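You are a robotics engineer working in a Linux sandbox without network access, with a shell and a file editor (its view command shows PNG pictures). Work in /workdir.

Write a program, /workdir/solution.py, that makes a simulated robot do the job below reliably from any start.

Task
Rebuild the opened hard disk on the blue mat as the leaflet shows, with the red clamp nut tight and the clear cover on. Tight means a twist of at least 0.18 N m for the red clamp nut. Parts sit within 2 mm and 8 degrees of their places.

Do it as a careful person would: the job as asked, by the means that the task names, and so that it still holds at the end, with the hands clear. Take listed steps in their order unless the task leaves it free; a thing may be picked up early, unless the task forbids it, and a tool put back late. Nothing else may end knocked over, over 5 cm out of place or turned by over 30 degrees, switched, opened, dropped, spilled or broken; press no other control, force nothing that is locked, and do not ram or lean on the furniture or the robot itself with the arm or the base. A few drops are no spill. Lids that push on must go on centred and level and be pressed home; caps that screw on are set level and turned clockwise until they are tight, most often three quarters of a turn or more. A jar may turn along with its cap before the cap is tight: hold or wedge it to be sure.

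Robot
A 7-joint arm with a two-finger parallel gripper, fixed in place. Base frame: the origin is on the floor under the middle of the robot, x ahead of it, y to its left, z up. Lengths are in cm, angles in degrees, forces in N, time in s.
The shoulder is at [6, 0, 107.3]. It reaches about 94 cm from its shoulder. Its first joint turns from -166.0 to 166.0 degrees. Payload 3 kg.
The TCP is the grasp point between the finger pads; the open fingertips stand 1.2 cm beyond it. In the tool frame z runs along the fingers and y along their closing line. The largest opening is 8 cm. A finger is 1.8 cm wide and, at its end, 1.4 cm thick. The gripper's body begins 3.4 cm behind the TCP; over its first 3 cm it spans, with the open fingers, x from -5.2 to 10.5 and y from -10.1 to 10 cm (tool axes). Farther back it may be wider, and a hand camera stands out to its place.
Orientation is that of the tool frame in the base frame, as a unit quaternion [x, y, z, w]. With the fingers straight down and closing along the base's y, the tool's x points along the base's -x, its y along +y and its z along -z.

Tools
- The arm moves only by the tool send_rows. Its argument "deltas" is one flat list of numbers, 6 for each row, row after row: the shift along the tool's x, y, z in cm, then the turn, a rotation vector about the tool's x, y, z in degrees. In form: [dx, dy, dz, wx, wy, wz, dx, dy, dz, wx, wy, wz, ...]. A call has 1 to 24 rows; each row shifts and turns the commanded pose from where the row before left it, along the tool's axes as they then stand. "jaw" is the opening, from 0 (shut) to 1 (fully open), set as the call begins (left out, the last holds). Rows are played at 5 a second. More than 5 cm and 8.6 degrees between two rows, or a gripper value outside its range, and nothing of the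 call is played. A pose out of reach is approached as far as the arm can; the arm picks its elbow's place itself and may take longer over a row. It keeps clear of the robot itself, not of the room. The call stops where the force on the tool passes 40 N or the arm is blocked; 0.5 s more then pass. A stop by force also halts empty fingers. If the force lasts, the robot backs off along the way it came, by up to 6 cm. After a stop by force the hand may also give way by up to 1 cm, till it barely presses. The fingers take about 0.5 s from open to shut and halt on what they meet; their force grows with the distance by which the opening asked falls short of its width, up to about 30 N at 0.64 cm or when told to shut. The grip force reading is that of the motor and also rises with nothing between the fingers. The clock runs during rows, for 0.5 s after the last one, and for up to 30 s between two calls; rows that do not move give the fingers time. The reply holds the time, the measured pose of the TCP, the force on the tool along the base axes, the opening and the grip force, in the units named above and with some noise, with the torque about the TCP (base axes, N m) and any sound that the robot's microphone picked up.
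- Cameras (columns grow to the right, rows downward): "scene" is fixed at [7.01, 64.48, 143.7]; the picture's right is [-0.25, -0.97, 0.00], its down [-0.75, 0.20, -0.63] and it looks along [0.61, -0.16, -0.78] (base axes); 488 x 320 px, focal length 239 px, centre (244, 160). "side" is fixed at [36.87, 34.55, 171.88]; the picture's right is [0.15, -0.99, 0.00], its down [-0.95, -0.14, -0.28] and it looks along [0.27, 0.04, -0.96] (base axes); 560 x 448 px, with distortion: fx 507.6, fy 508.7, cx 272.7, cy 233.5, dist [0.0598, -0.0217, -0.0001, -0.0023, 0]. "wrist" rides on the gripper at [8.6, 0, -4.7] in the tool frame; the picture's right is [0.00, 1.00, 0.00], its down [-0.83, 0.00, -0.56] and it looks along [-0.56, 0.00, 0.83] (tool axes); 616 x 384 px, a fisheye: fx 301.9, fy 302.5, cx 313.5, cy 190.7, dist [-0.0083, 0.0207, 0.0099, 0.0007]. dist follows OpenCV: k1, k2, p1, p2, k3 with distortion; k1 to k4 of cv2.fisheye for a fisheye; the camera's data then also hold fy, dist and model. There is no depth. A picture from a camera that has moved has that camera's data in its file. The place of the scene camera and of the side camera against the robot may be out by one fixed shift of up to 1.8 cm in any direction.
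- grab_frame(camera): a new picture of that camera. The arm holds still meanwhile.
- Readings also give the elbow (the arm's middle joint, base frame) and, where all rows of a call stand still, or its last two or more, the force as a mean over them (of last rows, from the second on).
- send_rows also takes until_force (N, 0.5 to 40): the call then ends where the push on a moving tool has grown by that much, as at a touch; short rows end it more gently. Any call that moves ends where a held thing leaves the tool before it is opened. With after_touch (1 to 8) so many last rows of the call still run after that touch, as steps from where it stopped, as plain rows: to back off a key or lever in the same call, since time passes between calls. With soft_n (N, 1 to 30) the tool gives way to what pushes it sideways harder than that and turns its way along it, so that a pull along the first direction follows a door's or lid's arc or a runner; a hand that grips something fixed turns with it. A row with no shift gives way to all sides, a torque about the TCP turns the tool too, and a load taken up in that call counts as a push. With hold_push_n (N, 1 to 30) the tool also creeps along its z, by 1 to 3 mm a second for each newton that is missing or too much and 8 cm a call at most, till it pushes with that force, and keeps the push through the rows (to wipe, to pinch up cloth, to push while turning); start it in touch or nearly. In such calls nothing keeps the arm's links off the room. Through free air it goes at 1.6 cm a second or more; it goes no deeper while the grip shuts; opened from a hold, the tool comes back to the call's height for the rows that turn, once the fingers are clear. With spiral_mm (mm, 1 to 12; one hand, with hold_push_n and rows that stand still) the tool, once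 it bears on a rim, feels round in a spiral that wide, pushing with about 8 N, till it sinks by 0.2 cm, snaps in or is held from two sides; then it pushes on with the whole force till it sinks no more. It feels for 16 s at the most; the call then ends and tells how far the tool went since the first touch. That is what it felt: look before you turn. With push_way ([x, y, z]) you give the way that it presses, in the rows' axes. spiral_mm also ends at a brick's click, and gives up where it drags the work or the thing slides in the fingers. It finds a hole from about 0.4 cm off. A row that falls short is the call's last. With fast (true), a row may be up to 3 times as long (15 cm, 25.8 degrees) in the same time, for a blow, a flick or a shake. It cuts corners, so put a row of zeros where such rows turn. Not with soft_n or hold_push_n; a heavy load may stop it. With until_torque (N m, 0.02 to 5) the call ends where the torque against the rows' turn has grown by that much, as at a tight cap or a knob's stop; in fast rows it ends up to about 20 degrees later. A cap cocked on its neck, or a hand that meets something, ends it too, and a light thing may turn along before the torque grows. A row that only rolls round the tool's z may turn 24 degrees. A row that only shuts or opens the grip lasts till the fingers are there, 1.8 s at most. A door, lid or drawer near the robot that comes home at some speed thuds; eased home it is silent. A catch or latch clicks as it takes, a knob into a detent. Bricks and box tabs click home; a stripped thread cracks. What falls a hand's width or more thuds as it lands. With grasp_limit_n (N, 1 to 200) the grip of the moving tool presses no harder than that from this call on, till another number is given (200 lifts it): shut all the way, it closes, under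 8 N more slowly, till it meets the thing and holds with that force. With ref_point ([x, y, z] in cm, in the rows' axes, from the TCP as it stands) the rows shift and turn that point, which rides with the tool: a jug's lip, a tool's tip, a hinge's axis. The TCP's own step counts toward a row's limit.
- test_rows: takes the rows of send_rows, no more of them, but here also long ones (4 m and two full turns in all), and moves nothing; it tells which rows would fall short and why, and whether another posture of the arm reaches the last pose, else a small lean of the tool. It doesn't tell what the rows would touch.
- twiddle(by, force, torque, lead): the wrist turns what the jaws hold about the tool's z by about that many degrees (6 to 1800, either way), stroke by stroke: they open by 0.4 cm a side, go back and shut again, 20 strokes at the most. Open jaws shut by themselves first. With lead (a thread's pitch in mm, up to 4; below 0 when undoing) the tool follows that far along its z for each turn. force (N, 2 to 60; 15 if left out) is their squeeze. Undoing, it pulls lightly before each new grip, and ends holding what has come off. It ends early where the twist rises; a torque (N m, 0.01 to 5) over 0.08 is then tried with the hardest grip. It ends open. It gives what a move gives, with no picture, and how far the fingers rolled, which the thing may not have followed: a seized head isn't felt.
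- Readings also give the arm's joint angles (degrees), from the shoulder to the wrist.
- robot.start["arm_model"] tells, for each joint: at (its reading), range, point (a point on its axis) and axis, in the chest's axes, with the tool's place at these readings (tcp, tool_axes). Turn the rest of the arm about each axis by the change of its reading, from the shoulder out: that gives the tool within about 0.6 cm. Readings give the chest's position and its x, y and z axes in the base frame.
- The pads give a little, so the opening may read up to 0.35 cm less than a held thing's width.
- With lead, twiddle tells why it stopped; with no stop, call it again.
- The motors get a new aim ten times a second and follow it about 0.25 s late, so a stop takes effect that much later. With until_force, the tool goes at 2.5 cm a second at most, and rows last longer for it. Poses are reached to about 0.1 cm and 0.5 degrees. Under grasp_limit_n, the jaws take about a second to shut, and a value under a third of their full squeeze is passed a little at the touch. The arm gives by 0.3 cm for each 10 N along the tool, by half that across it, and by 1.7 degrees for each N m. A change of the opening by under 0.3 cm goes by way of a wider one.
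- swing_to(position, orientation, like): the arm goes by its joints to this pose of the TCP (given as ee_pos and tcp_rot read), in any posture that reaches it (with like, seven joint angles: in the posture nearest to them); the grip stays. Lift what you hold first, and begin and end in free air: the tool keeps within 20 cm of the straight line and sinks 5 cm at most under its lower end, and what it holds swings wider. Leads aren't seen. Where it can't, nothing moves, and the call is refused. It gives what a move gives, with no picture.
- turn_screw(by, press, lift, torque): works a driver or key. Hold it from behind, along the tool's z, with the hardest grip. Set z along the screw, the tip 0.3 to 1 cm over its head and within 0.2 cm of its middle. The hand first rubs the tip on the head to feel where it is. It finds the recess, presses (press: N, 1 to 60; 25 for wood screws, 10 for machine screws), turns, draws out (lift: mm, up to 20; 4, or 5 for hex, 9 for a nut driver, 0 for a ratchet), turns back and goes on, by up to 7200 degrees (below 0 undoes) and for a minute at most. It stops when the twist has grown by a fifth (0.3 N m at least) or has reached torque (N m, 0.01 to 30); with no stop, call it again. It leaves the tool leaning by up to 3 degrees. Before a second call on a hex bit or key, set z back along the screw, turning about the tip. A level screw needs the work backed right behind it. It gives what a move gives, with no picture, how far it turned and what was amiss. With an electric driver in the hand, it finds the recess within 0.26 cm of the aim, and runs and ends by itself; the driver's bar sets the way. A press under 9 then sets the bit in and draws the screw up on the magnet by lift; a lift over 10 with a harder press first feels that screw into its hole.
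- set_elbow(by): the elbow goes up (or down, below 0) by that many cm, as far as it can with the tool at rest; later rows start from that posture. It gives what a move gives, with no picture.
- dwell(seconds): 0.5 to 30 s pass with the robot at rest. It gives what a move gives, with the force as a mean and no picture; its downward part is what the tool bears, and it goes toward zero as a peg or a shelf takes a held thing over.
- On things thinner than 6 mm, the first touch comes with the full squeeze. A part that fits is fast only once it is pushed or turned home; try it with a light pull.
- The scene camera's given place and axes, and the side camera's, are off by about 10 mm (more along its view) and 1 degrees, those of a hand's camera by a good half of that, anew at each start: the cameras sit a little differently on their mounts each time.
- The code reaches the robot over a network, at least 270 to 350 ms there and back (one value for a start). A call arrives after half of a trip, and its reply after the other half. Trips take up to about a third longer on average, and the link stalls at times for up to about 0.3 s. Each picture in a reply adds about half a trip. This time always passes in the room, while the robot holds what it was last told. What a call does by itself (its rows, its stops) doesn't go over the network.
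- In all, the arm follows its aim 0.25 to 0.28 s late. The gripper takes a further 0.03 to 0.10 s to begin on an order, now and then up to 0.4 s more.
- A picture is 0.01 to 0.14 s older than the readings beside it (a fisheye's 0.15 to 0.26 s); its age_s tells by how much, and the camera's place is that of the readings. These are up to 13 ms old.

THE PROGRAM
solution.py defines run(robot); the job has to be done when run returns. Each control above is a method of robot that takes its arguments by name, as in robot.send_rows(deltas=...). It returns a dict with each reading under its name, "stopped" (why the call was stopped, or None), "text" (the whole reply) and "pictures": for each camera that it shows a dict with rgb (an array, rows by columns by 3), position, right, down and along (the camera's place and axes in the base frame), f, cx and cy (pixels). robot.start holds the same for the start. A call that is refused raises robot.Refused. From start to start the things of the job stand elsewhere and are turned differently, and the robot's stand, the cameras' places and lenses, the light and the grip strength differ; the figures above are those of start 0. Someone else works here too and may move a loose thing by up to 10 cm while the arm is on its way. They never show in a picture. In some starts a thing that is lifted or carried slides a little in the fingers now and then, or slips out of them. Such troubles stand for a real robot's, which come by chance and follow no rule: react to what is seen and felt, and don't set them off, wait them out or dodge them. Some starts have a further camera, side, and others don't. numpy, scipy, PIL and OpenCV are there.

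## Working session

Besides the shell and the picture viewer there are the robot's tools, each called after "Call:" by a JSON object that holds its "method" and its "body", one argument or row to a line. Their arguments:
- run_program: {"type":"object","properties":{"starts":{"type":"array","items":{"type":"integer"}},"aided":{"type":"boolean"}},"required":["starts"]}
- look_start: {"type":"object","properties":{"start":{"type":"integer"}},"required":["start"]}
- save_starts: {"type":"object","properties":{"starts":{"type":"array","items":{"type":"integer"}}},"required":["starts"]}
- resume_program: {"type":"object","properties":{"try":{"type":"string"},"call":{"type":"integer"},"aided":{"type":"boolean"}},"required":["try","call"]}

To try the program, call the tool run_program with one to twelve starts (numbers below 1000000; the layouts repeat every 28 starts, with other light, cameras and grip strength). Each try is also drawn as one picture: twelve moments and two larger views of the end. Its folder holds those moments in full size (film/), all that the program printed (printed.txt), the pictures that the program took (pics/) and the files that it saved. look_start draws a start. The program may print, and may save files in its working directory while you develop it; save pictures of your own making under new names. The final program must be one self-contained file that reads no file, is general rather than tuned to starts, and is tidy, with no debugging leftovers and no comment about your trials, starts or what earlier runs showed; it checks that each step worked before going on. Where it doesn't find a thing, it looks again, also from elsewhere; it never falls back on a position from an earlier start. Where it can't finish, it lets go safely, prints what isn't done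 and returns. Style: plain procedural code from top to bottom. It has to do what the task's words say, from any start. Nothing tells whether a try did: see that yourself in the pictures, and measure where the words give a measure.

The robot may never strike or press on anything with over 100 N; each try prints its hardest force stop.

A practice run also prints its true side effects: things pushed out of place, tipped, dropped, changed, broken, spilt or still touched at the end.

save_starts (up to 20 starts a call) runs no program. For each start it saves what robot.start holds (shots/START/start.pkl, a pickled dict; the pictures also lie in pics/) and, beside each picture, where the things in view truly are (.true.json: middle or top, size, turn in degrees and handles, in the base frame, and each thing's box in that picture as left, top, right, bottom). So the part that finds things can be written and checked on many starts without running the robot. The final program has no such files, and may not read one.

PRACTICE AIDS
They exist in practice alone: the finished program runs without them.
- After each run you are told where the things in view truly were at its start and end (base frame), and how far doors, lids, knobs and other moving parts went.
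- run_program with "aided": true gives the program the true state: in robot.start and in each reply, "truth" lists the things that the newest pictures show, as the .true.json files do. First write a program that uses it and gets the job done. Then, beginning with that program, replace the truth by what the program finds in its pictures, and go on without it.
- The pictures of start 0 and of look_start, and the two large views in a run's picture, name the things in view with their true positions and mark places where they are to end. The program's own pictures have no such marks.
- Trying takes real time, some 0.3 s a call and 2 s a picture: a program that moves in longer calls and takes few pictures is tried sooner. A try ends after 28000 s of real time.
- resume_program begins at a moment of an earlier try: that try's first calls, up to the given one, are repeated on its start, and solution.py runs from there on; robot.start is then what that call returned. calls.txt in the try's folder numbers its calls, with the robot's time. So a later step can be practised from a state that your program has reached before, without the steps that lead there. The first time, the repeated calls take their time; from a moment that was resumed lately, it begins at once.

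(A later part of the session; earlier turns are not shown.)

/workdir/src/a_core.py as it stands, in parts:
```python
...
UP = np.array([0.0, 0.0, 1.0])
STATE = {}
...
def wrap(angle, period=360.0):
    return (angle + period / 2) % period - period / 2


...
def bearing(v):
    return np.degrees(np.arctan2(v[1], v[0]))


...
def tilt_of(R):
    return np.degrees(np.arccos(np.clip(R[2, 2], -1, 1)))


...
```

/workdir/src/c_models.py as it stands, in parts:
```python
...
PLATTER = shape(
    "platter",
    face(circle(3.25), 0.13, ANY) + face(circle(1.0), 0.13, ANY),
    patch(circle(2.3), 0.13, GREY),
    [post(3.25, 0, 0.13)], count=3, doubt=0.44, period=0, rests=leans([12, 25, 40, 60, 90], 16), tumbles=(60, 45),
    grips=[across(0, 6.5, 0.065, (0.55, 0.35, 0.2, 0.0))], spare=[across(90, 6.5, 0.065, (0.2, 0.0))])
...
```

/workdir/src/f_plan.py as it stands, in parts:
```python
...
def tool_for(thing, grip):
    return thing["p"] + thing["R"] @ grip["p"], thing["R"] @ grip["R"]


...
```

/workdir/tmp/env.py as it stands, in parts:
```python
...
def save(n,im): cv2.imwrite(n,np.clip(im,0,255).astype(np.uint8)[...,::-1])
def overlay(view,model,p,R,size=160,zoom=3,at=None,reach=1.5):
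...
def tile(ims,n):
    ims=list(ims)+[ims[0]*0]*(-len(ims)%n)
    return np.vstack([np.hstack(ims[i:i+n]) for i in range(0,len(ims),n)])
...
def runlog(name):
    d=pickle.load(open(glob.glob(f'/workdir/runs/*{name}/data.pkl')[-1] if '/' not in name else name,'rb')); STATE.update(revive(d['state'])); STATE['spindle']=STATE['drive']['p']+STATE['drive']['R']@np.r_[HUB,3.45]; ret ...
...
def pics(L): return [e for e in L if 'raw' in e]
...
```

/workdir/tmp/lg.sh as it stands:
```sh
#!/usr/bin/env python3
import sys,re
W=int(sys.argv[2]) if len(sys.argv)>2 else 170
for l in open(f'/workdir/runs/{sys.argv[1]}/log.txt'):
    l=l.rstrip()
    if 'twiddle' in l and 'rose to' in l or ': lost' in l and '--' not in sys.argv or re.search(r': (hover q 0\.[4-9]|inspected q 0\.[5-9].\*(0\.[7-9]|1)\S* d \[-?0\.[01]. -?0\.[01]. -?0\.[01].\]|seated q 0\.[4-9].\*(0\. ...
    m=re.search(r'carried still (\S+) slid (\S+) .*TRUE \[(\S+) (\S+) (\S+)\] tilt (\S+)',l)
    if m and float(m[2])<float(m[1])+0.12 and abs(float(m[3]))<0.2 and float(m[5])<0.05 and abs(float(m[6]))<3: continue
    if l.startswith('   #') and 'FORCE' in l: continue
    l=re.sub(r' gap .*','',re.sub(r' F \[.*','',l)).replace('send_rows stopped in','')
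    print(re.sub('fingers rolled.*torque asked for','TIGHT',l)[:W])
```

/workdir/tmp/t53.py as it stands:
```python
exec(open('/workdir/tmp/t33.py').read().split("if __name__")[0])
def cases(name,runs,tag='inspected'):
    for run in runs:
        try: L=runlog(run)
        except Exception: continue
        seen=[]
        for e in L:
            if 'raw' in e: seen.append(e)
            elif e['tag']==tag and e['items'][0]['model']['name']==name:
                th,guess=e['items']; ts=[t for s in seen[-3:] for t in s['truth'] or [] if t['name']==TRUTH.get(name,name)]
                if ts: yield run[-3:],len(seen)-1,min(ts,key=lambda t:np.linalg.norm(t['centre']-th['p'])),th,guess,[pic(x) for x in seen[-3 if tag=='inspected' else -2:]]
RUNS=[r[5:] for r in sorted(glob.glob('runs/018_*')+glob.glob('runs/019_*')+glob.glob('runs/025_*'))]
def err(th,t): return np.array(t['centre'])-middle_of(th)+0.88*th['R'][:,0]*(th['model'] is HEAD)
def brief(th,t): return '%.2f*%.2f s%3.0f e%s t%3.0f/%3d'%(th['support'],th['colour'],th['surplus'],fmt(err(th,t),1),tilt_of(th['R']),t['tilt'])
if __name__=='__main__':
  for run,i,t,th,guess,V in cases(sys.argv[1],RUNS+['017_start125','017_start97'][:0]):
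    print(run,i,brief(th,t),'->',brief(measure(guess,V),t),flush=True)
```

Call:
{"method": "run_program", "body": {
  "starts": [251,230,233,244,225,234,228,239],
  "aided": true
}}

```text
start 251: the program ran to its end; ended at 1299 s after 577 calls; force stops 0; side effects: none; picture: runs/031_start251/film.png
truly, at the start (base frame, cm): platter middle [51.6, 64.4, 77.3], turned -45.0 degrees; spacer ring middle [54.2, 54.0, 77.2], turned -47.0 degrees; platter middle [44.8, 57.7, 77.3], turned -45.0 degrees; spacer ring middle [49.9, 50.0, 77.2], turned -47.0 degrees; platter middle [38.1, 51.0, 77.3], turned -45.0 degrees; orange head ramp middle [51.0, 25.5, 75.9], turned -41.0 degrees; silver magnet yoke middle [58.3, 31.5, 77.1], turned -41.0 degrees; head stack middle [84.9, 13.5, 75.9], turned 149.0 degrees; blue magnet yoke middle [61.5, 28.7, 76.9], turned -41.0 degrees; white air filter middle [60.5, 19.3, 76.0], turned -25.0 degrees; clear service cover middle [82.6, 31.1, 77.3], turned 70.0 degrees; red clamp nut middle [45.6, 46.0, 77.4], turned -47.0 degrees; ring board middle [49.9, 50.0, 76.2], turned -47.0 degrees; parts board middle [62.7, 27.7, 76.4], turned -41.0 degrees; platter board middle [44.8, 57.7, 76.4], turned -45.0 degrees; purple cache battery middle [26.5, 60.5, 77.3], turned -57.0 degrees
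truly, at the end (base frame, cm): platter middle [62.9, 43.5, 77.8], turned 160.0 degrees; spacer ring middle [62.9, 43.5, 77.6], turned -76.0 degrees; platter middle [62.9, 43.5, 77.3], turned -51.0 degrees; spacer ring middle [62.9, 43.5, 77.0], turned -56.0 degrees; platter middle [62.9, 43.5, 76.8], turned -53.0 degrees; orange head ramp middle [61.0, 39.9, 77.0], turned -18.0 degrees; silver magnet yoke middle [67.6, 37.9, 76.8], turned -17.0 degrees; head stack middle [43.5, 38.1, 75.9], turned -87.0 degrees; blue magnet yoke middle [61.5, 28.7, 76.9], turned -41.0 degrees; white air filter middle [60.5, 19.3, 76.0], turned -25.0 degrees; clear service cover middle [82.6, 31.1, 77.3], turned 70.0 degrees; red clamp nut middle [62.9, 43.5, 78.3], turned 173.0 degrees; ring board middle [49.9, 50.0, 76.2], turned -47.0 degrees; platter board middle [44.8, 57.7, 76.4], turned -45.0 degrees; parts board middle [62.7, 27.7, 76.4], turned -41.0 degrees; purple cache battery middle [26.5, 60.5, 77.3], turned -57.0 degrees
Not fitted: head stack, blue yoke, white filter, clear cover
real 1928 clock 1298.7

start 230: the program ran to its end; ended at 1520 s after 679 calls; force stops 0; side effects: none; picture: runs/031_start230/film.png
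truly, at the start (base frame, cm): platter middle [44.9, 55.8, 77.3], turned -44.0 degrees; spacer ring middle [44.7, 43.1, 77.2], turned -32.0 degrees; platter middle [38.2, 49.1, 77.3], turned -44.0 degrees; spacer ring middle [41.5, 38.1, 77.2], turned -32.0 degrees; platter middle [31.6, 42.3, 77.3], turned -44.0 degrees; orange head ramp middle [42.0, 15.5, 75.7], turned -45.0 degrees; silver magnet yoke middle [57.4, 15.7, 77.1], turned -35.0 degrees; head stack middle [67.5, 16.2, 75.9], turned 130.0 degrees; blue magnet yoke middle [60.8, 13.3, 76.9], turned -35.0 degrees; white air filter middle [67.2, -1.2, 76.0], turned -114.0 degrees; clear service cover middle [75.8, 23.5, 77.3], turned 116.0 degrees; red clamp nut middle [38.4, 33.1, 77.4], turned -32.0 degrees; parts board middle [62.1, 12.4, 76.4], turned -35.0 degrees; ring board middle [41.5, 38.1, 76.2], turned -32.0 degrees
truly, at the end (base frame, cm): platter middle [55.8, 36.4, 77.8], turned -128.0 degrees; spacer ring middle [55.8, 36.4, 77.6], turned -136.0 degrees; platter middle [55.8, 36.4, 77.3], turned 8.0 degrees; spacer ring middle [55.8, 36.4, 77.0], turned -40.0 degrees; platter middle [55.8, 36.4, 76.8], turned -53.0 degrees; orange head ramp middle [53.9, 32.9, 77.0], turned -17.0 degrees; silver magnet yoke middle [60.5, 30.8, 76.8], turned -17.0 degrees; head stack middle [57.7, 31.7, 77.3], turned -18.0 degrees; blue magnet yoke middle [60.5, 30.9, 77.4], turned -17.0 degrees; white air filter middle [62.9, 33.6, 77.1], turned 135.0 degrees; clear service cover middle [57.6, 34.3, 79.0], turned 135.0 degrees; red clamp nut middle [55.8, 36.4, 78.3], turned -119.0 degrees; ring board middle [41.5, 38.1, 76.2], turned -32.0 degrees; parts board middle [62.1, 12.4, 76.4], turned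 -35.0 degrees; platter board middle [38.2, 49.1, 76.4], turned -44.0 degrees; leaflet middle [83.3, 51.4, 88.3], turned -40.0 degrees
All parts are fitted, the nut is tight and the cover is on.
real 2474 clock 1519.8

start 233: the program ran to its end; ended at 1267 s after 526 calls; force stops 1, the hardest at 40 N; side effects: none; picture: runs/031_start233/film.png
truly, at the start (base frame, cm): platter middle [17.4, 64.5, 77.3], turned 0.0 degrees; spacer ring middle [27.6, 56.6, 77.2], turned 7.0 degrees; platter middle [17.3, 55.0, 77.3], turned 0.0 degrees; spacer ring middle [28.3, 50.7, 77.2], turned 7.0 degrees; platter middle [17.3, 45.5, 77.3], turned 0.0 degrees; orange head ramp middle [37.5, 43.9, 75.9], turned -18.0 degrees; silver magnet yoke middle [51.0, 44.7, 77.1], turned 9.0 degrees; head stack middle [56.6, 38.2, 76.0], turned -52.0 degrees; blue magnet yoke middle [55.1, 45.4, 76.9], turned 9.0 degrees; white air filter middle [30.2, 74.1, 76.0], turned -75.0 degrees; clear service cover middle [63.5, 64.5, 77.3], turned -160.0 degrees; red clamp nut middle [28.9, 44.9, 77.4], turned 7.0 degrees; ring board middle [28.3, 50.7, 76.2], turned 7.0 degrees; platter board middle [17.3, 55.0, 76.4], turned 0.0 degrees; purple cache battery middle [1.0, 46.5, 77.3], turned -12.0 degrees; parts board middle [56.7, 45.7, 76.4], turned 9.0 degrees
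truly, at the end (base frame, cm): platter middle [38.7, 60.2, 77.8], turned -24.0 degrees; spacer ring middle [38.7, 60.2, 77.6], turned -2.0 degrees; platter middle [38.7, 60.2, 77.3], turned 13.0 degrees; spacer ring middle [38.8, 60.2, 77.0], turned -31.0 degrees; platter middle [38.7, 60.2, 76.8], turned 16.0 degrees; orange head ramp middle [39.9, 56.4, 77.0], turned 28.0 degrees; silver magnet yoke middle [46.0, 59.6, 76.8], turned 28.0 degrees; head stack middle [49.3, 51.4, 75.9], turned 27.0 degrees; blue magnet yoke middle [55.1, 45.4, 76.9], turned 9.0 degrees; white air filter middle [30.2, 74.1, 76.0], turned -75.0 degrees; clear service cover middle [63.5, 64.5, 77.3], turned -160.0 degrees; red clamp nut middle [38.7, 60.2, 78.3], turned -31.0 degrees; parts board middle [56.7, 45.7, 76.4], turned 9.0 degrees; ring board middle [28.3, 50.7, 76.2], turned 7.0 degrees; platter board middle [17.3, 55.0, 76.4], turned 0.0 degrees; leaflet middle [36.7, 89.3, 88.3], turned 3.0 degrees
Not fitted: head stack, blue yoke, white filter, clear cover
real 2062 clock 1267.2

start 244: the program ran to its end; ended at 1517 s after 672 calls; force stops 0; side effects: none; picture: runs/031_start244/film.png
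truly, at the start (base frame, cm): platter middle [51.6, 62.9, 77.3], turned -45.0 degrees; spacer ring middle [62.1, 57.8, 77.2], turned -43.0 degrees; platter middle [44.9, 56.2, 77.3], turned -45.0 degrees; spacer ring middle [58.0, 53.5, 77.2], turned -43.0 degrees; platter middle [38.2, 49.5, 77.3], turned -45.0 degrees; orange head ramp middle [49.8, 40.5, 75.9], turned 146.0 degrees; silver magnet yoke middle [66.4, 22.9, 77.1], turned -45.0 degrees; head stack middle [63.7, 14.5, 75.9], turned -103.0 degrees; blue magnet yoke middle [69.4, 19.9, 76.9], turned -45.0 degrees; white air filter middle [61.4, 31.2, 76.0], turned 15.0 degrees; clear service cover middle [82.1, 28.3, 77.3], turned -9.0 degrees; red clamp nut middle [54.0, 49.2, 77.4], turned -43.0 degrees; platter board middle [44.9, 56.2, 76.4], turned -45.0 degrees; purple cache battery middle [26.5, 60.5, 77.3], turned -57.0 degrees; orange boot stick middle [34.2, 69.6, 78.2], turned -45.0 degrees; ring board middle [58.0, 53.5, 76.2], turned -43.0 degrees
truly, at the end (base frame, cm): platter middle [62.9, 43.5, 77.8], turned -163.0 degrees; spacer ring middle [62.9, 43.5, 77.6], turned 176.0 degrees; platter middle [62.9, 43.5, 77.3], turned -50.0 degrees; spacer ring middle [62.9, 43.5, 77.0], turned -52.0 degrees; platter middle [62.9, 43.5, 76.8], turned -96.0 degrees; orange head ramp middle [61.0, 39.9, 77.0], turned -18.0 degrees; silver magnet yoke middle [67.6, 37.9, 76.8], turned 163.0 degrees; head stack middle [64.8, 38.8, 77.3], turned -16.0 degrees; blue magnet yoke middle [67.6, 37.9, 77.4], turned -17.0 degrees; white air filter middle [70.0, 40.8, 77.1], turned 135.0 degrees; clear service cover middle [64.7, 41.4, 79.0], turned -45.0 degrees; red clamp nut middle [62.9, 43.5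, 78.3], turned -133.0 degrees; ring board middle [58.0, 53.5, 76.2], turned -43.0 degrees; parts board middle [70.5, 18.8, 76.4], turned -45.0 degrees; platter board middle [44.9, 56.2, 76.4], turned -45.0 degrees; leaflet middle [87.6, 64.3, 88.3], turned -48.0 degrees
All parts are fitted, the nut is tight and the cover is on.
real 2314 clock 1517.3

start 225: the program ran to its end; ended at 1326 s after 615 calls; force stops 0; side effects: none; picture: runs/031_start225/film.png
truly, at the start (base frame, cm): platter middle [46.2, 64.1, 77.3], turned -47.0 degrees; spacer ring middle [46.4, 47.3, 77.2], turned -54.0 degrees; platter middle [39.2, 57.6, 77.3], turned -47.0 degrees; spacer ring middle [41.6, 43.8, 77.2], turned -54.0 degrees; platter middle [32.3, 51.2, 77.3], turned -47.0 degrees; orange head ramp middle [58.0, 10.7, 75.9], turned 113.0 degrees; silver magnet yoke middle [59.1, 21.1, 77.1], turned -49.0 degrees; head stack middle [53.7, 25.9, 75.9], turned -137.0 degrees; blue magnet yoke middle [61.8, 18.0, 76.9], turned -49.0 degrees; white air filter middle [81.1, 34.6, 76.0], turned -171.0 degrees; clear service cover middle [72.9, 26.7, 77.3], turned 122.0 degrees; red clamp nut middle [36.9, 40.3, 77.4], turned -54.0 degrees; purple cache battery middle [19.4, 60.5, 77.3], turned -57.0 degrees; black fan middle [13.8, 66.1, 78.2], turned -35.0 degrees; orange boot stick middle [27.1, 69.6, 78.2], turned -45.0 degrees
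truly, at the end (base frame, cm): platter middle [55.8, 43.5, 77.8], turned -127.0 degrees; spacer ring middle [55.8, 43.5, 77.6], turned -69.0 degrees; platter middle [55.8, 43.5, 77.3], turned -54.0 degrees; spacer ring middle [55.8, 43.5, 77.0], turned 14.0 degrees; platter middle [55.8, 43.5, 76.8], turned -56.0 degrees; orange head ramp middle [53.9, 39.9, 77.0], turned -16.0 degrees; silver magnet yoke middle [60.5, 37.9, 76.8], turned -17.0 degrees; head stack middle [57.7, 38.8, 77.3], turned -17.0 degrees; blue magnet yoke middle [60.5, 37.9, 77.4], turned -17.0 degrees; white air filter middle [62.9, 40.7, 77.1], turned -45.0 degrees; clear service cover middle [57.6, 41.4, 79.0], turned 135.0 degrees; red clamp nut middle [55.8, 43.5, 78.3], turned -87.0 degrees; ring board middle [41.6, 43.8, 76.2], turned -54.0 degrees; leaflet middle [83.6, 57.0, 88.3], turned -45.0 degrees; parts board middle [62.9, 16.7, 76.4], turned -49.0 degrees; platter board middle [39.2, 57.6, 76.4], turned -47.0 degrees
All parts are fitted, the nut is tight and the cover is on.
real 1820 clock 1326.3

start 234: the program ran to its end; ended at 1295 s after 619 calls; force stops 0; side effects: none; picture: runs/031_start234/film.png
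truly, at the start (base frame, cm): platter middle [89.3, 18.2, 77.3], turned -87.0 degrees; spacer ring middle [82.8, 8.3, 77.2], turned -87.0 degrees; platter middle [79.8, 17.7, 77.3], turned -87.0 degrees; spacer ring middle [77.0, 8.0, 77.2], turned -87.0 degrees; platter middle [70.3, 17.2, 77.3], turned -87.0 degrees; orange head ramp middle [60.2, -2.9, 75.9], turned -73.0 degrees; silver magnet yoke middle [73.0, -21.2, 77.1], turned -99.0 degrees; head stack middle [59.0, -21.5, 75.9], turned -149.0 degrees; blue magnet yoke middle [72.3, -25.3, 76.9], turned -99.0 degrees; white air filter middle [67.6, -5.2, 76.0], turned -14.0 degrees; clear service cover middle [86.2, -27.1, 77.3], turned -105.0 degrees; red clamp nut middle [71.1, 7.7, 77.4], turned -87.0 degrees; ring board middle [77.0, 8.0, 76.2], turned -87.0 degrees
truly, at the end (base frame, cm): platter middle [80.2, -3.6, 77.8], turned -123.0 degrees; spacer ring middle [80.2, -3.7, 77.6], turned -158.0 degrees; platter middle [80.2, -3.7, 77.3], turned -84.0 degrees; spacer ring middle [80.2, -3.7, 77.0], turned -93.0 degrees; platter middle [80.2, -3.7, 76.8], turned -93.0 degrees; orange head ramp middle [76.4, -4.8, 77.0], turned -62.0 degrees; silver magnet yoke middle [79.6, -10.9, 76.8], turned -61.0 degrees; head stack middle [78.3, -8.4, 77.3], turned -62.0 degrees; blue magnet yoke middle [79.6, -10.9, 77.4], turned -62.0 degrees; white air filter middle [83.3, -10.7, 77.1], turned -89.0 degrees; clear service cover middle [80.0, -6.4, 79.0], turned -90.0 degrees; red clamp nut middle [80.2, -3.7, 78.3], turned 171.0 degrees; ring board middle [77.0, 8.0, 76.2], turned -87.0 degrees; parts board middle [72.0, -26.9, 76.4], turned -99.0 degrees; platter board middle [79.8, 17.7, 76.4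], turned -87.0 degrees; leaflet middle [110.5, -12.1, 88.3], turned -98.0 degrees
All parts are fitted, the nut is tight and the cover is on.
real 1818 clock 1294.6

start 228: the program ran to its end; ended at 1183 s after 533 calls; force stops 0; side effects: none; picture: runs/031_start228/film.png
truly, at the start (base frame, cm): platter middle [46.1, 63.8, 77.3], turned -47.0 degrees; spacer ring middle [43.6, 49.4, 77.2], turned -44.0 degrees; platter middle [39.2, 57.2, 77.3], turned -47.0 degrees; spacer ring middle [39.5, 45.2, 77.2], turned -44.0 degrees; platter middle [32.3, 50.7, 77.3], turned -47.0 degrees; orange head ramp middle [45.7, 39.3, 75.9], turned -96.0 degrees; silver magnet yoke middle [51.8, 25.3, 77.1], turned -54.0 degrees; head stack middle [61.1, 12.1, 76.2], turned -70.0 degrees; blue magnet yoke middle [54.3, 21.9, 76.9], turned -54.0 degrees; white air filter middle [65.6, 50.3, 76.0], turned 84.0 degrees; clear service cover middle [74.5, 26.7, 77.3], turned 157.0 degrees; red clamp nut middle [35.4, 40.9, 77.4], turned -44.0 degrees; ring board middle [39.5, 45.2, 76.2], turned -44.0 degrees; platter board middle [39.2, 57.2, 76.4], turned -47.0 degrees; purple cache battery middle [19.4, 60.5, 77.3], turned -57.0 degrees; orange boot stick middle [27.1, 69.6, 78.2], turned -45.0 degrees
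truly, at the end (base frame, cm): platter middle [55.8, 43.5, 77.8], turned -69.0 degrees; spacer ring middle [55.8, 43.5, 77.6], turned -58.0 degrees; platter middle [55.8, 43.5, 77.3], turned -54.0 degrees; spacer ring middle [55.8, 43.5, 77.0], turned -58.0 degrees; platter middle [55.8, 43.5, 76.8], turned -57.0 degrees; orange head ramp middle [53.9, 40.0, 77.0], turned -17.0 degrees; silver magnet yoke middle [60.5, 37.9, 76.8], turned -17.0 degrees; head stack middle [57.7, 38.8, 77.3], turned -19.0 degrees; blue magnet yoke middle [60.5, 37.9, 77.4], turned -17.0 degrees; white air filter middle [62.9, 40.7, 77.1], turned 135.0 degrees; clear service cover middle [57.7, 41.4, 79.0], turned 135.0 degrees; red clamp nut middle [55.8, 43.5, 78.3], turned -84.0 degrees; ring board middle [39.5, 45.2, 76.2], turned -44.0 degrees; parts board middle [55.2, 20.6, 76.4], turned -54.0 degrees; platter board middle [39.2, 57.2, 76.4], turned -47.0 degrees; leaflet middle [79.6, 64.7, 88.3], turned -48.0 degrees
All parts are fitted, the nut is tight and the cover is on.
real 1695 clock 1183.2

start 239: the program ran to its end; ended at 1500 s after 718 calls; force stops 0; side effects: none; picture: runs/031_start239/film.png
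truly, at the start (base frame, cm): platter middle [47.1, 50.2, 77.3], turned -45.0 degrees; spacer ring middle [49.9, 37.7, 77.2], turned -40.0 degrees; platter middle [40.3, 43.6, 77.3], turned -45.0 degrees; spacer ring middle [46.0, 33.2, 77.2], turned -40.0 degrees; platter middle [33.5, 36.9, 77.3], turned -45.0 degrees; orange head ramp middle [52.9, 17.8, 75.9], turned 177.0 degrees; silver magnet yoke middle [62.4, 12.9, 77.1], turned -49.0 degrees; head stack middle [71.3, 22.1, 75.9], turned -134.0 degrees; blue magnet yoke middle [65.2, 9.7, 76.9], turned -49.0 degrees; white air filter middle [67.5, 36.2, 76.0], turned 17.0 degrees; clear service cover middle [83.1, 16.2, 77.3], turned -138.0 degrees; red clamp nut middle [42.2, 28.7, 77.4], turned -40.0 degrees; parts board middle [66.2, 8.5, 76.4], turned -49.0 degrees; ring board middle [46.0, 33.2, 76.2], turned -40.0 degrees; platter board middle [40.3, 43.6, 76.4], turned -45.0 degrees
truly, at the end (base frame, cm): platter middle [59.4, 32.9, 77.8], turned 6.0 degrees; spacer ring middle [59.3, 32.9, 77.6], turned -23.0 degrees; platter middle [59.3, 32.9, 77.3], turned -60.0 degrees; spacer ring middle [59.3, 32.9, 77.0], turned -51.0 degrees; platter middle [59.3, 32.9, 76.8], turned -47.0 degrees; orange head ramp middle [57.5, 29.3, 77.0], turned -17.0 degrees; silver magnet yoke middle [64.0, 27.3, 76.8], turned 163.0 degrees; head stack middle [61.2, 28.2, 77.3], turned -16.0 degrees; blue magnet yoke middle [64.0, 27.3, 77.4], turned -17.0 degrees; white air filter middle [66.5, 30.1, 77.1], turned -45.0 degrees; clear service cover middle [61.2, 30.8, 79.0], turned -45.0 degrees; red clamp nut middle [59.3, 32.9, 78.3], turned -174.0 degrees; ring board middle [46.1, 33.2, 76.2], turned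 -40.0 degrees; leaflet middle [84.4, 46.8, 88.3], turned -44.0 degrees; parts board middle [66.4, 8.4, 76.4], turned -50.0 degrees; platter board middle [40.3, 43.6, 76.4], turned -45.0 degrees
All parts are fitted, the nut is tight and the cover is on.
real 2292 clock 1499.6
```

```bash
cd /workdir; for d in 031_start251 031_start233; do echo == $d; grep -v "FORCE" runs/$d/log.txt | grep -E "head sta|^   #" | sed 's/ gap .*//' | cut -c1-170 | tail -42; done
```

```text
== 031_start251
1002 #436 p143 head sta: inspected q 0.77*0.84 TRUE [0.0 -0.1 0.1] z 75.9 tilt 180/180 d [-0.01 0.01 0.00] r [0 0 -0] 
1002 #436 p143 head sta: plan head  MOVE 0.1(0.1 0.0 0.0) w1.6 L0.00 lean 0/0 tilt 180 
1016 #438 p144 head sta: hover q 0.78*1.00 TRUE [0.0 -0.1 0.1] z 75.9 tilt 180/180 d [0.00 -0.01 0.00] r [-0 0 0] 
1022 #442 p145 head sta: gripped TRUE [-0.03 -0.08 -0.08] tilt -1
1026 #445 p146 head sta: carried still 0.93 slid 0.93 n 64 [0.00 0.00 -0.00] TRUE [0.04 -0.09 -0.09] tilt -1
1034 #450 p146 head sta: lowered [-0.03 0.02 -0.31] -0.00
1047 #458 p149 head sta: inspected q 0.81*0.84 TRUE [0.0 -0.0 0.1] z 75.9 tilt 180/180 d [0.01 -0.02 0.00] r [-0 0 -0] 
1047 #458 p149 head sta: plan head  MOVE 0.1(0.1 0.0 0.0) w1.6 L0.00 lean 0/0 tilt 180 
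1061 #460 p150 head sta: hover q 0.78*1.00 TRUE [0.0 -0.1 0.1] z 75.9 tilt 180/180 d [-0.02 0.02 0.00] r [-0 0 0] 
1068 #465 p151 head sta: gripped TRUE [0.02 -0.07 -0.09] tilt -1
1072 #468 p152 head sta: carried still 0.94 slid 0.94 n 60 [-0.00 0.00 -0.00] TRUE [-0.02 -0.09 -0.15] tilt -1
1077 #471 p152 head sta: lowered [0.00 -0.01 -0.22] 0.05
1090 #479 p155 head sta: inspected q 0.86*0.84 TRUE [0.1 -0.0 0.1] z 75.9 tilt 180/180 d [-0.04 0.07 0.02] r [-0 0 -0] 
1090 #479 p155 head sta: plan head  MOVE 0.1(0.1 0.0 0.0) w1.6 L0.00 lean 0/0 tilt 180 
1104 #481 p156 head sta: hover q 0.72*1.00 TRUE [0.1 -0.0 0.1] z 75.9 tilt 180/180 d [0.02 0.01 -0.00] r [-0 0 0] 
1110 #485 p157 head sta: gripped TRUE [0.03 0.00 -0.06] tilt 0
1114 #488 p158 head sta: carried still 0.95 slid 0.95 n 63 [0.00 -0.00 0.00] TRUE [0.01 -0.04 -0.08] tilt 0
1118 #490 p158 head sta: lowered [0.00 0.00 -0.33] 0.03
1132 #498 p161 head sta: inspected q 0.80*0.84 TRUE [0.1 -0.1 0.1] z 75.9 tilt 180/180 d [-0.01 0.02 0.00] r [-0 0 0] 
1132 #498 p161 head sta: plan head  MOVE 0.1(0.1 0.0 0.0) w1.6 L0.00 lean 0/0 tilt 180 
1146 #500 p162 head sta: hover q 0.80*1.00 TRUE [0.1 -0.1 0.1] z 75.9 tilt 180/180 d [0.01 0.01 -0.00] r [0 0 0] 
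1155 #507 p163 head sta: gripped TRUE [-0.03 -0.09 -0.08] tilt -1
1159 #510 p164 head sta: carried still 0.94 slid 0.94 n 60 [-0.00 0.00 -0.00] TRUE [0.05 -0.08 -0.09] tilt -1
1163 #512 p164 head sta: lowered [0.02 -0.02 -0.31] 0.02
1177 #520 p167 head sta: inspected q 0.82*0.83 TRUE [0.1 -0.1 0.1] z 75.9 tilt 180/180 d [0.00 0.03 0.00] r [0 0 -1] 
1177 #520 p167 head sta: plan head  MOVE 0.1(0.1 0.0 0.0) w1.6 L0.00 lean 0/0 tilt 180 
1190 #522 p168 head sta: hover q 0.86*1.00 TRUE [0.1 -0.1 0.1] z 75.9 tilt 180/180 d [0.02 0.02 0.00] r [0 0 0] 
1198 #528 p169 head sta: gripped TRUE [-0.03 -0.03 -0.09] tilt -1
1203 #531 p170 head sta: carried still 0.94 slid 0.94 n 61 [0.00 -0.00 0.00] TRUE [0.05 -0.07 -0.12] tilt -1
1208 #534 p170 head sta: lowered [-0.02 0.02 -0.31] 0.01
1221 #542 p173 head sta: inspected q 0.80*0.84 TRUE [0.0 -0.0 0.1] z 75.9 tilt 180/180 d [-0.05 0.05 0.00] r [0 0 -1] 
1221 #542 p173 head sta: plan head  MOVE 0.1(0.1 0.0 0.0) w1.6 L0.00 lean 0/0 tilt 180 
1235 #544 p174 head sta: hover q 0.79*1.00 TRUE [0.0 -0.0 0.1] z 75.9 tilt 180/180 d [-0.01 0.02 -0.00] r [-0 0 0] 
1241 #548 p175 head sta: gripped TRUE [0.02 -0.05 -0.09] tilt -1
1246 #551 p176 head sta: carried still 0.95 slid 0.95 n 64 [-0.00 0.00 -0.00] TRUE [0.00 -0.02 -0.08] tilt -1
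1251 #554 p176 head sta: lowered [0.03 -0.03 -0.38] -0.03
1264 #562 p179 head sta: inspected q 0.70*0.90 TRUE [0.1 -0.0 0.1] z 75.9 tilt 180/180 d [0.01 0.00 0.01] r [0 0 1] 
1264 #562 p179 head sta: plan head  MOVE 0.1(0.1 0.0 0.0) w1.6 L0.00 lean 0/0 tilt 180 
1278 #564 p180 head sta: hover q 0.79*1.00 TRUE [0.1 -0.0 0.1] z 75.9 tilt 180/180 d [-0.00 -0.01 -0.00] r [0 0 -0] 
1284 #569 p181 head sta: gripped TRUE [0.12 -0.03 -0.17] tilt -1
1289 #572 p182 head sta: carried still 0.93 slid 0.93 n 65 [0.00 -0.00 -0.00] TRUE [0.09 -0.07 -0.07] tilt -1
1293 #574 p182 head sta: lowered [0.05 0.02 -0.22] 0.04
== 031_start233
   #62 send_rows stopped in row 10: the held thing left the tool at [39.91, 56.52, 79.98] F [-0.3, 0.4, 0.8]
   #195 send_rows stopped in row 1: the force on the tool passed its limit at 40 N (the readings are from after the stop) at [38.84, 60.28, 77.88] F [-0.6, -1.0, -1.4]
1018 #444 p141 head sta: inspected q 0.81*0.94 TRUE [0.1 -0.1 0.1] z 76.0 tilt 5/5 d [-0.01 0.03 0.00] r [0 0 0] stops so far: 1, the hardest at 40 N
1018 #444 p141 head sta: plan head  fit 2.5(0.0 0.2 2.3) w1.6 L0.00 lean 4/0 tilt 0 stops so far: 1, the hardest at 40 N
1026 #447 p142 head sta: hover q 0.74*0.99 TRUE [0.1 -0.1 0.1] z 76.0 tilt 5/5 d [0.01 0.01 0.00] r [-0 0 0] stops so far: 1, the hardest at 40 N
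1033 #452 p143 head sta: gripped TRUE [0.14 -0.10 -0.18] tilt 0
1042 #456 p143 head sta: short [2.37 -3.67 0.50] [20.8, 51.0, 38.9, 93.5, -38.9, 49.5, -118.4] stops so far: 1, the hardest at 40 N
1042 #456 p143 head sta: DROPPED row 7/13 stops so far: 1, the hardest at 40 N
1042 #456 p143 head sta: lost 
1051 #462 p146 head sta: inspected q 0.26*0.23 TRUE [0.8 -0.1 -0.6] z 75.9 tilt 90/0 d [-0.39 1.08 0.12] r [-2 -5 9] stops so far: 1, the hardest at 40 N
1087 #480 p155 head sta: searched 11 stops so far: 1, the hardest at 40 N
1153 #499 p164 head sta: searched 11 stops so far: 1, the hardest at 40 N
1219 #518 p173 head sta: searched 12 stops so far: 1, the hardest at 40 N
1252 #519 p173 head sta: short [0.04 -0.52 0.51] [29.6, 44.7, 29.1, 92.7, -26.9, 49.8, -20.4] stops so far: 1, the hardest at 40 N
1261 #525 p176 head sta: inspected q 0.42*0.84 TRUE [2.2 -2.7 0.3] z 75.9 tilt 90/93 d [-0.08 1.95 -1.29] r [165 -22 17] stops so far: 1, the hardest at 40 N
```

```bash
cd /workdir; tmp/lg.sh 031_start251 160 | grep -n "head" | head -14; echo; sed -n '/^   #19[0-9]/,+4p;/ #18[0-9] /p' runs/031_start233/log.txt | cut -c1-220; grep -E "^(18[0-9]|19[0-9]) " runs/031_start233/calls.txt | cut -c1-330; cat tmp/t33.py; cat tmp/t44.py
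```

```text
14:813 #341 p116 head sta: DROPPED row 12/22
15:827 #348 p119 head sta: inspected q 0.84*0.91 TRUE [-0.0 0.1 0.1] z 75.9 tilt 180/180 d [-0.95 0.35 0.79] r [-177 -30 4]
16:827 #348 p119 head sta: plan head  MOVE 2.4(2.4 0.1 0.0) w7.3 L0.00 lean 0/0 tilt 180
17:870 #371 p125 head sta: inspected q 0.83*0.85 TRUE [0.0 0.0 0.1] z 75.9 tilt 180/180 d [-0.02 -0.05 0.03] r [0 0 -0]
18:870 #371 p125 head sta: plan head  MOVE 0.4(0.1 0.3 0.0) w1.6 L0.00 lean 0/0 tilt 179
19:914 #393 p131 head sta: inspected q 0.74*0.84 TRUE [0.1 -0.1 0.1] z 75.9 tilt 180/180 d [-0.05 -0.05 0.00] r [0 0 -1]
20:914 #393 p131 head sta: plan head  MOVE 0.1(0.1 0.0 0.0) w1.6 L0.00 lean 0/0 tilt 180
21:961 #417 p137 head sta: inspected q 0.80*0.83 TRUE [0.0 0.0 0.1] z 75.9 tilt 180/180 d [0.05 -0.05 0.00] r [0 0 -0]
22:961 #417 p137 head sta: plan head  MOVE 0.1(0.1 0.0 0.0) w1.6 L0.00 lean 0/0 tilt 180
23:1002 #436 p143 head sta: inspected q 0.77*0.84 TRUE [0.0 -0.1 0.1] z 75.9 tilt 180/180 d [-0.01 0.01 0.00] r [0 0 -0]
24:1002 #436 p143 head sta: plan head  MOVE 0.1(0.1 0.0 0.0) w1.6 L0.00 lean 0/0 tilt 180
25:1047 #458 p149 head sta: inspected q 0.81*0.84 TRUE [0.0 -0.0 0.1] z 75.9 tilt 180/180 d [0.01 -0.02 0.00] r [-0 0 -0]
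26:1047 #458 p149 head sta: plan head  MOVE 0.1(0.1 0.0 0.0) w1.6 L0.00 lean 0/0 tilt 180
27:1090 #479 p155 head sta: inspected q 0.86*0.84 TRUE [0.1 -0.0 0.1] z 75.9 tilt 180/180 d [-0.04 0.07 0.02] r [-0 0 -0]

415 #180 p66 platter: inspected q 0.84*0.99 d [0.01 -0.00 0.01] r [-0 -0 -0] 
415 #180 p66 platter: plan platt fit 2.8(0.0 0.0 2.8) w6.5 L0.30 lean 0/0 tilt 0 
428 #182 p67 platter: hover q 0.81*1.00 d [-0.03 0.01 0.00] r [-0 0 -0] 
438 #186 p68 platter: gripped TRUE [0.08 -0.05 -0.14] tilt -0 gap 6.3 F [0.0 0.0 -0.1] 
444 #189 p69 platter: carried still 0.80 slid 0.78 n 52 [-0.00 0.00 -0.00] TRUE [0.07 -0.09 -0.14] tilt 1 gap 6.3 F [-0.2 0.2 -0.3] 
   #195 send_rows stopped in row 1: the force on the tool passed its limit at 40 N (the readings are from after the stop) at [38.84, 60.28, 77.88] F [-0.6, -1.0, -1.4] gap 7.1 
468 #202 p71 platter: seated q 0.83*0.99 d [-0.00 0.00 -0.02] r [0 0 -0] stops so far: 1, the hardest at 40 N
479 #208 p74 spacer r: inspected q 0.83*1.00 d [-0.01 0.01 0.01] r [0 0 0] stops so far: 1, the hardest at 40 N
479 #208 p74 spacer r: plan space fit 1.8(0.0 0.0 1.8) w2.9 L0.30 lean 0/0 tilt 0 stops so far: 1, the hardest at 40 N
485 #210 p75 spacer r: hover q 0.86*1.00 d [-0.00 0.01 0.00] r [-0 -0 0] stops so far: 1, the hardest at 40 N
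180 415.7 s grab_frame
181 428.0 s send_rows
182 428.4 s grab_frame
183 430.4 s send_rows
184 431.5 s send_rows
185 438.0 s send_rows
186 438.4 s grab_frame
187 440.6 s send_rows
188 444.5 s send_rows
189 444.8 s grab_frame
190 446.8 s send_rows
191 447.9 s send_rows
192 449.2 s send_rows
193 450.4 s send_rows
194 455.4 s send_rows
195 456.4 s send_rows
196 457.9 s send_rows
197 459.6 s send_rows
198 462.0 s send_rows
199 463.7 s send_rows
exec(open('/workdir/tmp/env.py').read())
exec(open('/workdir/src/x_debug.py').read().split('def log(')[0].replace('import pickle, time',''))
def state_at(L,tag='no plan',k=-1):
    e=[e for e in L if e.get('tag')==tag][k]; STATE['loose']=e['loose']; STATE['fitted']=e['fitted']; STATE['failed']=[]
def plan_for(thing,seat): return plan_fitting(thing, seat) or (tilt_of(thing["R"]) > 45 and plan_moving(thing, True)) or plan_moving(thing, False)
if __name__=='__main__':
  for run,n in (('018_start145',0),('018_start147',4)):
    L=runlog(run); state_at(L); th=STATE['loose'][-1]; t0=time.time(); pl=plan_for(th,seat_for(*STEPS[n])); print(run,pl and show_plan(pl),time.time()-t0)
  L=runlog('018_start150'); state_at(L); STATE['loose'].pop(); P=pics(L); V=[pic(p) for p in P[105:114]]
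  mat=STATE['mat']; t0=time.time()
  space = evidence(V, mat["p"], mat["yaw"], 72, 46, mat["p"][2] + np.arange(-0.3, 4.7, 0.3), 0.2)
  for th in (False,True):
    G=search(SILVER_YOKE, space, orientations(SILVER_YOKE, th), mat["p"][2] + np.array([-0.1, 3.7]), 9); print(time.time()-t0)
    for g in G:
        m=measure(g,V); print(middle_of(g),'%.0f %.2f'%(tilt_of(g['R']),g['score']),'->',middle_of(m),'%.0f %.2f*%.2f %.0f'%(tilt_of(m['R']),m['support'],m['colour'],m['surplus']),is_sure(m))
  print(time.time()-t0)
exec(open('/workdir/tmp/t33.py').read().split("if __name__")[0])
def why(th,gs):
    things=surroundings(th); from collections import Counter; C=Counter()
    for g in gs:
        for pose in alike(th):
            p,R=tool_for(pose,g); body=p+BODY@R.T-0.3*UP; room=gaps(np.vstack([body,p+fingers(g['width'],g['width']+.55)@R.T]),things)
            k=(('unreach' if not reachable(p,R,71.4) else ''),('leaflet' if leaflet_gap(body)<0 else ''),('body' if room[:len(body)].min()<0.04 else ''),('fing' if room[len(body):].min()<0.04 else ''),'board' if ((on_mat(body)[:, 2] < 2.4) & (board_distance(body) < 1)).any() else '')
            C[' '.join(k).split().__str__()]+=1
            if sum(map(bool,k))<=1 and '-v' in sys.argv: print(k,'%.1f'%g['cost'],yaw_and_lean(p,R),'span %.1f'%np.linalg.norm(wrist_offset(p,R)),'leaf %.1f'%leaflet_gap(body),'room %.2f'%room.min())
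    print(C)
if __name__=='__main__':
  for run,m in (('025_start186',HEAD),('025_start188',FILTER)):
    L=runlog(run); state_at(L); th=choose(m); print(th['p'],on_mat(th['p']),bearing(th['R'][:,0]),STATE['mat']['size'],STATE['mat']['yaw'],np.linalg.norm((th['p']-SHOULDER)[:2]))
    why(th,grips(th,m['grips']+m['spare'],(0,.5,-.5)))
  P=pics(L); a=[pic(P[i])['rgb'] for i in (192,197)]; L=runlog('025_start186'); P=pics(L); a+=[pic(P[i])['rgb'] for i in (97,99)]; save('tmp/a.png',tile(a,2))
```

```bash
cd /workdir; grep -E "#(18[6-9]|19[0-9]|20[0-2]) " runs/031_start233/log.txt | cut -c1-200; cat > tmp/t59.py <<'EOF'
exec(open('/workdir/tmp/t33.py').read().split("if __name__")[0])
for run in sorted(glob.glob('runs/03[01]_*')):
    L=runlog(run[5:]); D=STATE['drive']
    for e in L:
        if e.get('tag')=='planned':
            pl=e['items'][0]; pose=pl['place']['pose']
            if pose['model'] is PLATTER and pose['depth']:
                p,R=tool_for(pose,pl['grip']); p=p+pl['place']['left']*UP
                loc=(p-D['p'])@D['R']; 
                print(run[-3:],'z %.2f'%((pose['p']-D['p'])[2]),'left',pl['place']['left'],'cost %.1f'%pl['place']['cost'],'open %.2f'%pl['place']['opening'],'tip z %.2f'%(loc[2]-1.2),'line %.0f'%wrap(bearing(D['R'].T@R[:,1]),180),'lean %.0f'%tilt_of(-R))
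EOF
python3 tmp/t59.py
```

```text
438 #186 p68 platter: gripped TRUE [0.08 -0.05 -0.14] tilt -0 gap 6.3 F [0.0 0.0 -0.1] 
444 #189 p69 platter: carried still 0.80 slid 0.78 n 52 [-0.00 0.00 -0.00] TRUE [0.07 -0.09 -0.14] tilt 1 gap 6.3 F [-0.2 0.2 -0.3] 
455 #194 p69 platter: lowered [-0.04 -0.01 -1.97] 0.02 gap 6.31 F [-0.5 0.4 0.9] 
   #195 send_rows stopped in row 1: the force on the tool passed its limit at 40 N (the readings are from after the stop) at [38.84, 60.28, 77.88] F [-0.6, -1.0, -1.4] gap 7.1 
468 #202 p71 platter: seated q 0.83*0.99 d [-0.00 0.00 -0.02] r [0 0 -0] stops so far: 1, the hardest at 40 N
227 z 1.50 left 0.3 cost 2.7 open 7.05 tip z 1.31 line 52 lean 0
227 z 2.03 left 0.0 cost 0.7 open 7.05 tip z 1.74 line 52 lean 0
227 z 2.56 left 0.0 cost 0.1 open 7.40 tip z 2.27 line 45 lean 0
237 z 1.50 left 0.3 cost 2.7 open 7.05 tip z 1.31 line 52 lean 0
237 z 2.03 left 0.0 cost 0.7 open 7.05 tip z 1.75 line 52 lean 0
237 z 2.56 left 0.0 cost 0.1 open 7.40 tip z 2.28 line 37 lean 0
238 z 1.50 left 0.3 cost 2.8 open 7.05 tip z 1.31 line 52 lean 0
238 z 2.03 left 0.0 cost 0.7 open 7.05 tip z 1.74 line 52 lean 0
238 z 2.56 left 0.3 cost 1.8 open 7.40 tip z 2.37 line 37 lean 5
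242 z 1.50 left 0.3 cost 2.7 open 7.05 tip z 1.31 line 52 lean 0
242 z 2.03 left 0.0 cost 0.7 open 7.05 tip z 1.75 line 52 lean 0
242 z 2.56 left 0.0 cost 0.1 open 7.40 tip z 2.28 line 45 lean 0
245 z 1.50 left 0.3 cost 2.7 open 7.05 tip z 1.31 line 52 lean 0
245 z 2.03 left 0.0 cost 0.7 open 7.05 tip z 1.74 line 52 lean 0
245 z 2.56 left 0.0 cost 0.1 open 7.40 tip z 2.28 line 52 lean 0
247 z 1.50 left 0.3 cost 2.8 open 7.05 tip z 1.31 line 52 lean 0
247 z 2.03 left 0.0 cost 0.7 open 7.05 tip z 1.75 line 52 lean 0
247 z 2.56 left 0.0 cost 0.1 open 7.40 tip z 2.28 line 30 lean 0
249 z 1.50 left 0.3 cost 2.8 open 7.05 tip z 1.31 line 52 lean 0
249 z 2.03 left 0.0 cost 0.7 open 7.05 tip z 1.74 line 52 lean 0
249 z 2.56 left 0.3 cost 1.8 open 7.40 tip z 2.37 line 30 lean 5
250 z 1.50 left 0.3 cost 2.8 open 7.05 tip z 1.31 line 52 lean 0
250 z 2.03 left 0.0 cost 0.7 open 7.05 tip z 1.74 line 52 lean 0
250 z 2.56 left 0.0 cost 0.1 open 7.40 tip z 2.27 line 30 lean 0
225 z 1.50 left 0.3 cost 2.7 open 7.05 tip z 1.31 line 52 lean 0
225 z 2.03 left 0.0 cost 0.7 open 7.05 tip z 1.75 line 52 lean 0
225 z 2.56 left 0.0 cost 0.1 open 7.40 tip z 2.27 line 38 lean 0
225 z 2.56 left 0.0 cost 0.0 open 7.40 tip z 2.43 line 38 lean 0
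228 z 1.50 left 0.3 cost 2.7 open 7.05 tip z 1.31 line 52 lean 0
228 z 1.50 left 0.0 cost 0.9 open 7.05 tip z 1.56 line 52 lean 0
228 z 2.03 left 0.0 cost 0.7 open 7.05 tip z 1.74 line 52 lean 0
228 z 2.56 left 0.0 cost 0.1 open 7.40 tip z 2.27 line 37 lean 0
230 z 1.50 left 0.3 cost 2.8 open 7.05 tip z 1.31 line 52 lean 0
230 z 2.03 left 0.0 cost 0.7 open 7.05 tip z 1.75 line 52 lean 0
230 z 2.03 left 0.3 cost 1.8 open 7.40 tip z 1.84 line 37 lean 5
230 z 2.56 left 0.0 cost 0.1 open 7.40 tip z 2.27 line 38 lean 0
233 z 1.50 left 0.3 cost 2.8 open 7.05 tip z 1.31 line 52 lean 0
233 z 2.03 left 0.0 cost 0.8 open 7.05 tip z 1.75 line 52 lean 0
233 z 2.56 left 0.0 cost 0.1 open 7.40 tip z 2.28 line 15 lean 0
233 z 2.56 left 0.0 cost 0.1 open 7.40 tip z 2.28 line 15 lean 0
234 z 1.50 left 0.3 cost 2.7 open 7.05 tip z 1.31 line 52 lean 0
234 z 2.03 left 0.0 cost 0.7 open 7.05 tip z 1.74 line 52 lean 0
234 z 2.03 left 0.0 cost 0.7 open 7.05 tip z 1.74 line 52 lean 0
234 z 2.56 left 0.0 cost 1.1 open 7.40 tip z 2.51 line -22 lean 25
239 z 1.50 left 0.3 cost 2.8 open 7.05 tip z 1.31 line 52 lean 0
239 z 2.03 left 0.0 cost 0.7 open 7.05 tip z 1.75 line 52 lean 0
239 z 2.56 left 0.0 cost 0.1 open 7.40 tip z 2.27 line 30 lean 0
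239 z 2.56 left 0.0 cost 0.0 open 7.40 tip z 2.63 line 30 lean 0
244 z 1.50 left 0.3 cost 2.8 open 7.05 tip z 1.31 line 52 lean 0
244 z 1.50 left 0.0 cost 1.0 open 7.05 tip z 1.36 line 52 lean 0
244 z 2.03 left 0.0 cost 0.8 open 7.05 tip z 1.75 line 52 lean 0
244 z 2.56 left 0.0 cost 0.2 open 7.40 tip z 2.28 line 38 lean 0
251 z 1.50 left 0.3 cost 2.8 open 7.05 tip z 1.31 line 52 lean 0
251 z 2.03 left 0.0 cost 0.7 open 7.05 tip z 1.74 line 52 lean 0
251 z 2.56 left 0.3 cost 1.8 open 7.40 tip z 2.37 line 38 lean 5
```

```bash
cd /workdir; cat > tmp/t60.py <<'EOF'
exec(open('/workdir/tmp/t53.py').read().split("\nif __name__")[0])
L=runlog('031_start233'); P=pics(L)
t=[t for t in P[146]['truth'] if t['name']=='head stack'][0]; print(t)
c=np.array(t['centre']); V=[pic(P[i]) for i in range(144,150)]
save('tmp/a.png',tile([overlay(v,None,c,None,150,3) for v in V],3))
EOF
python3 tmp/t60.py
```

```text
{'name': 'head stack', 'centre': [49.3, 51.4, 75.9], 'size': [7.4, 2.3, 1.4], 'yaw': 27.0, 'tilt': 90, 'foot_top_z': [74.1, 77.6]}
```

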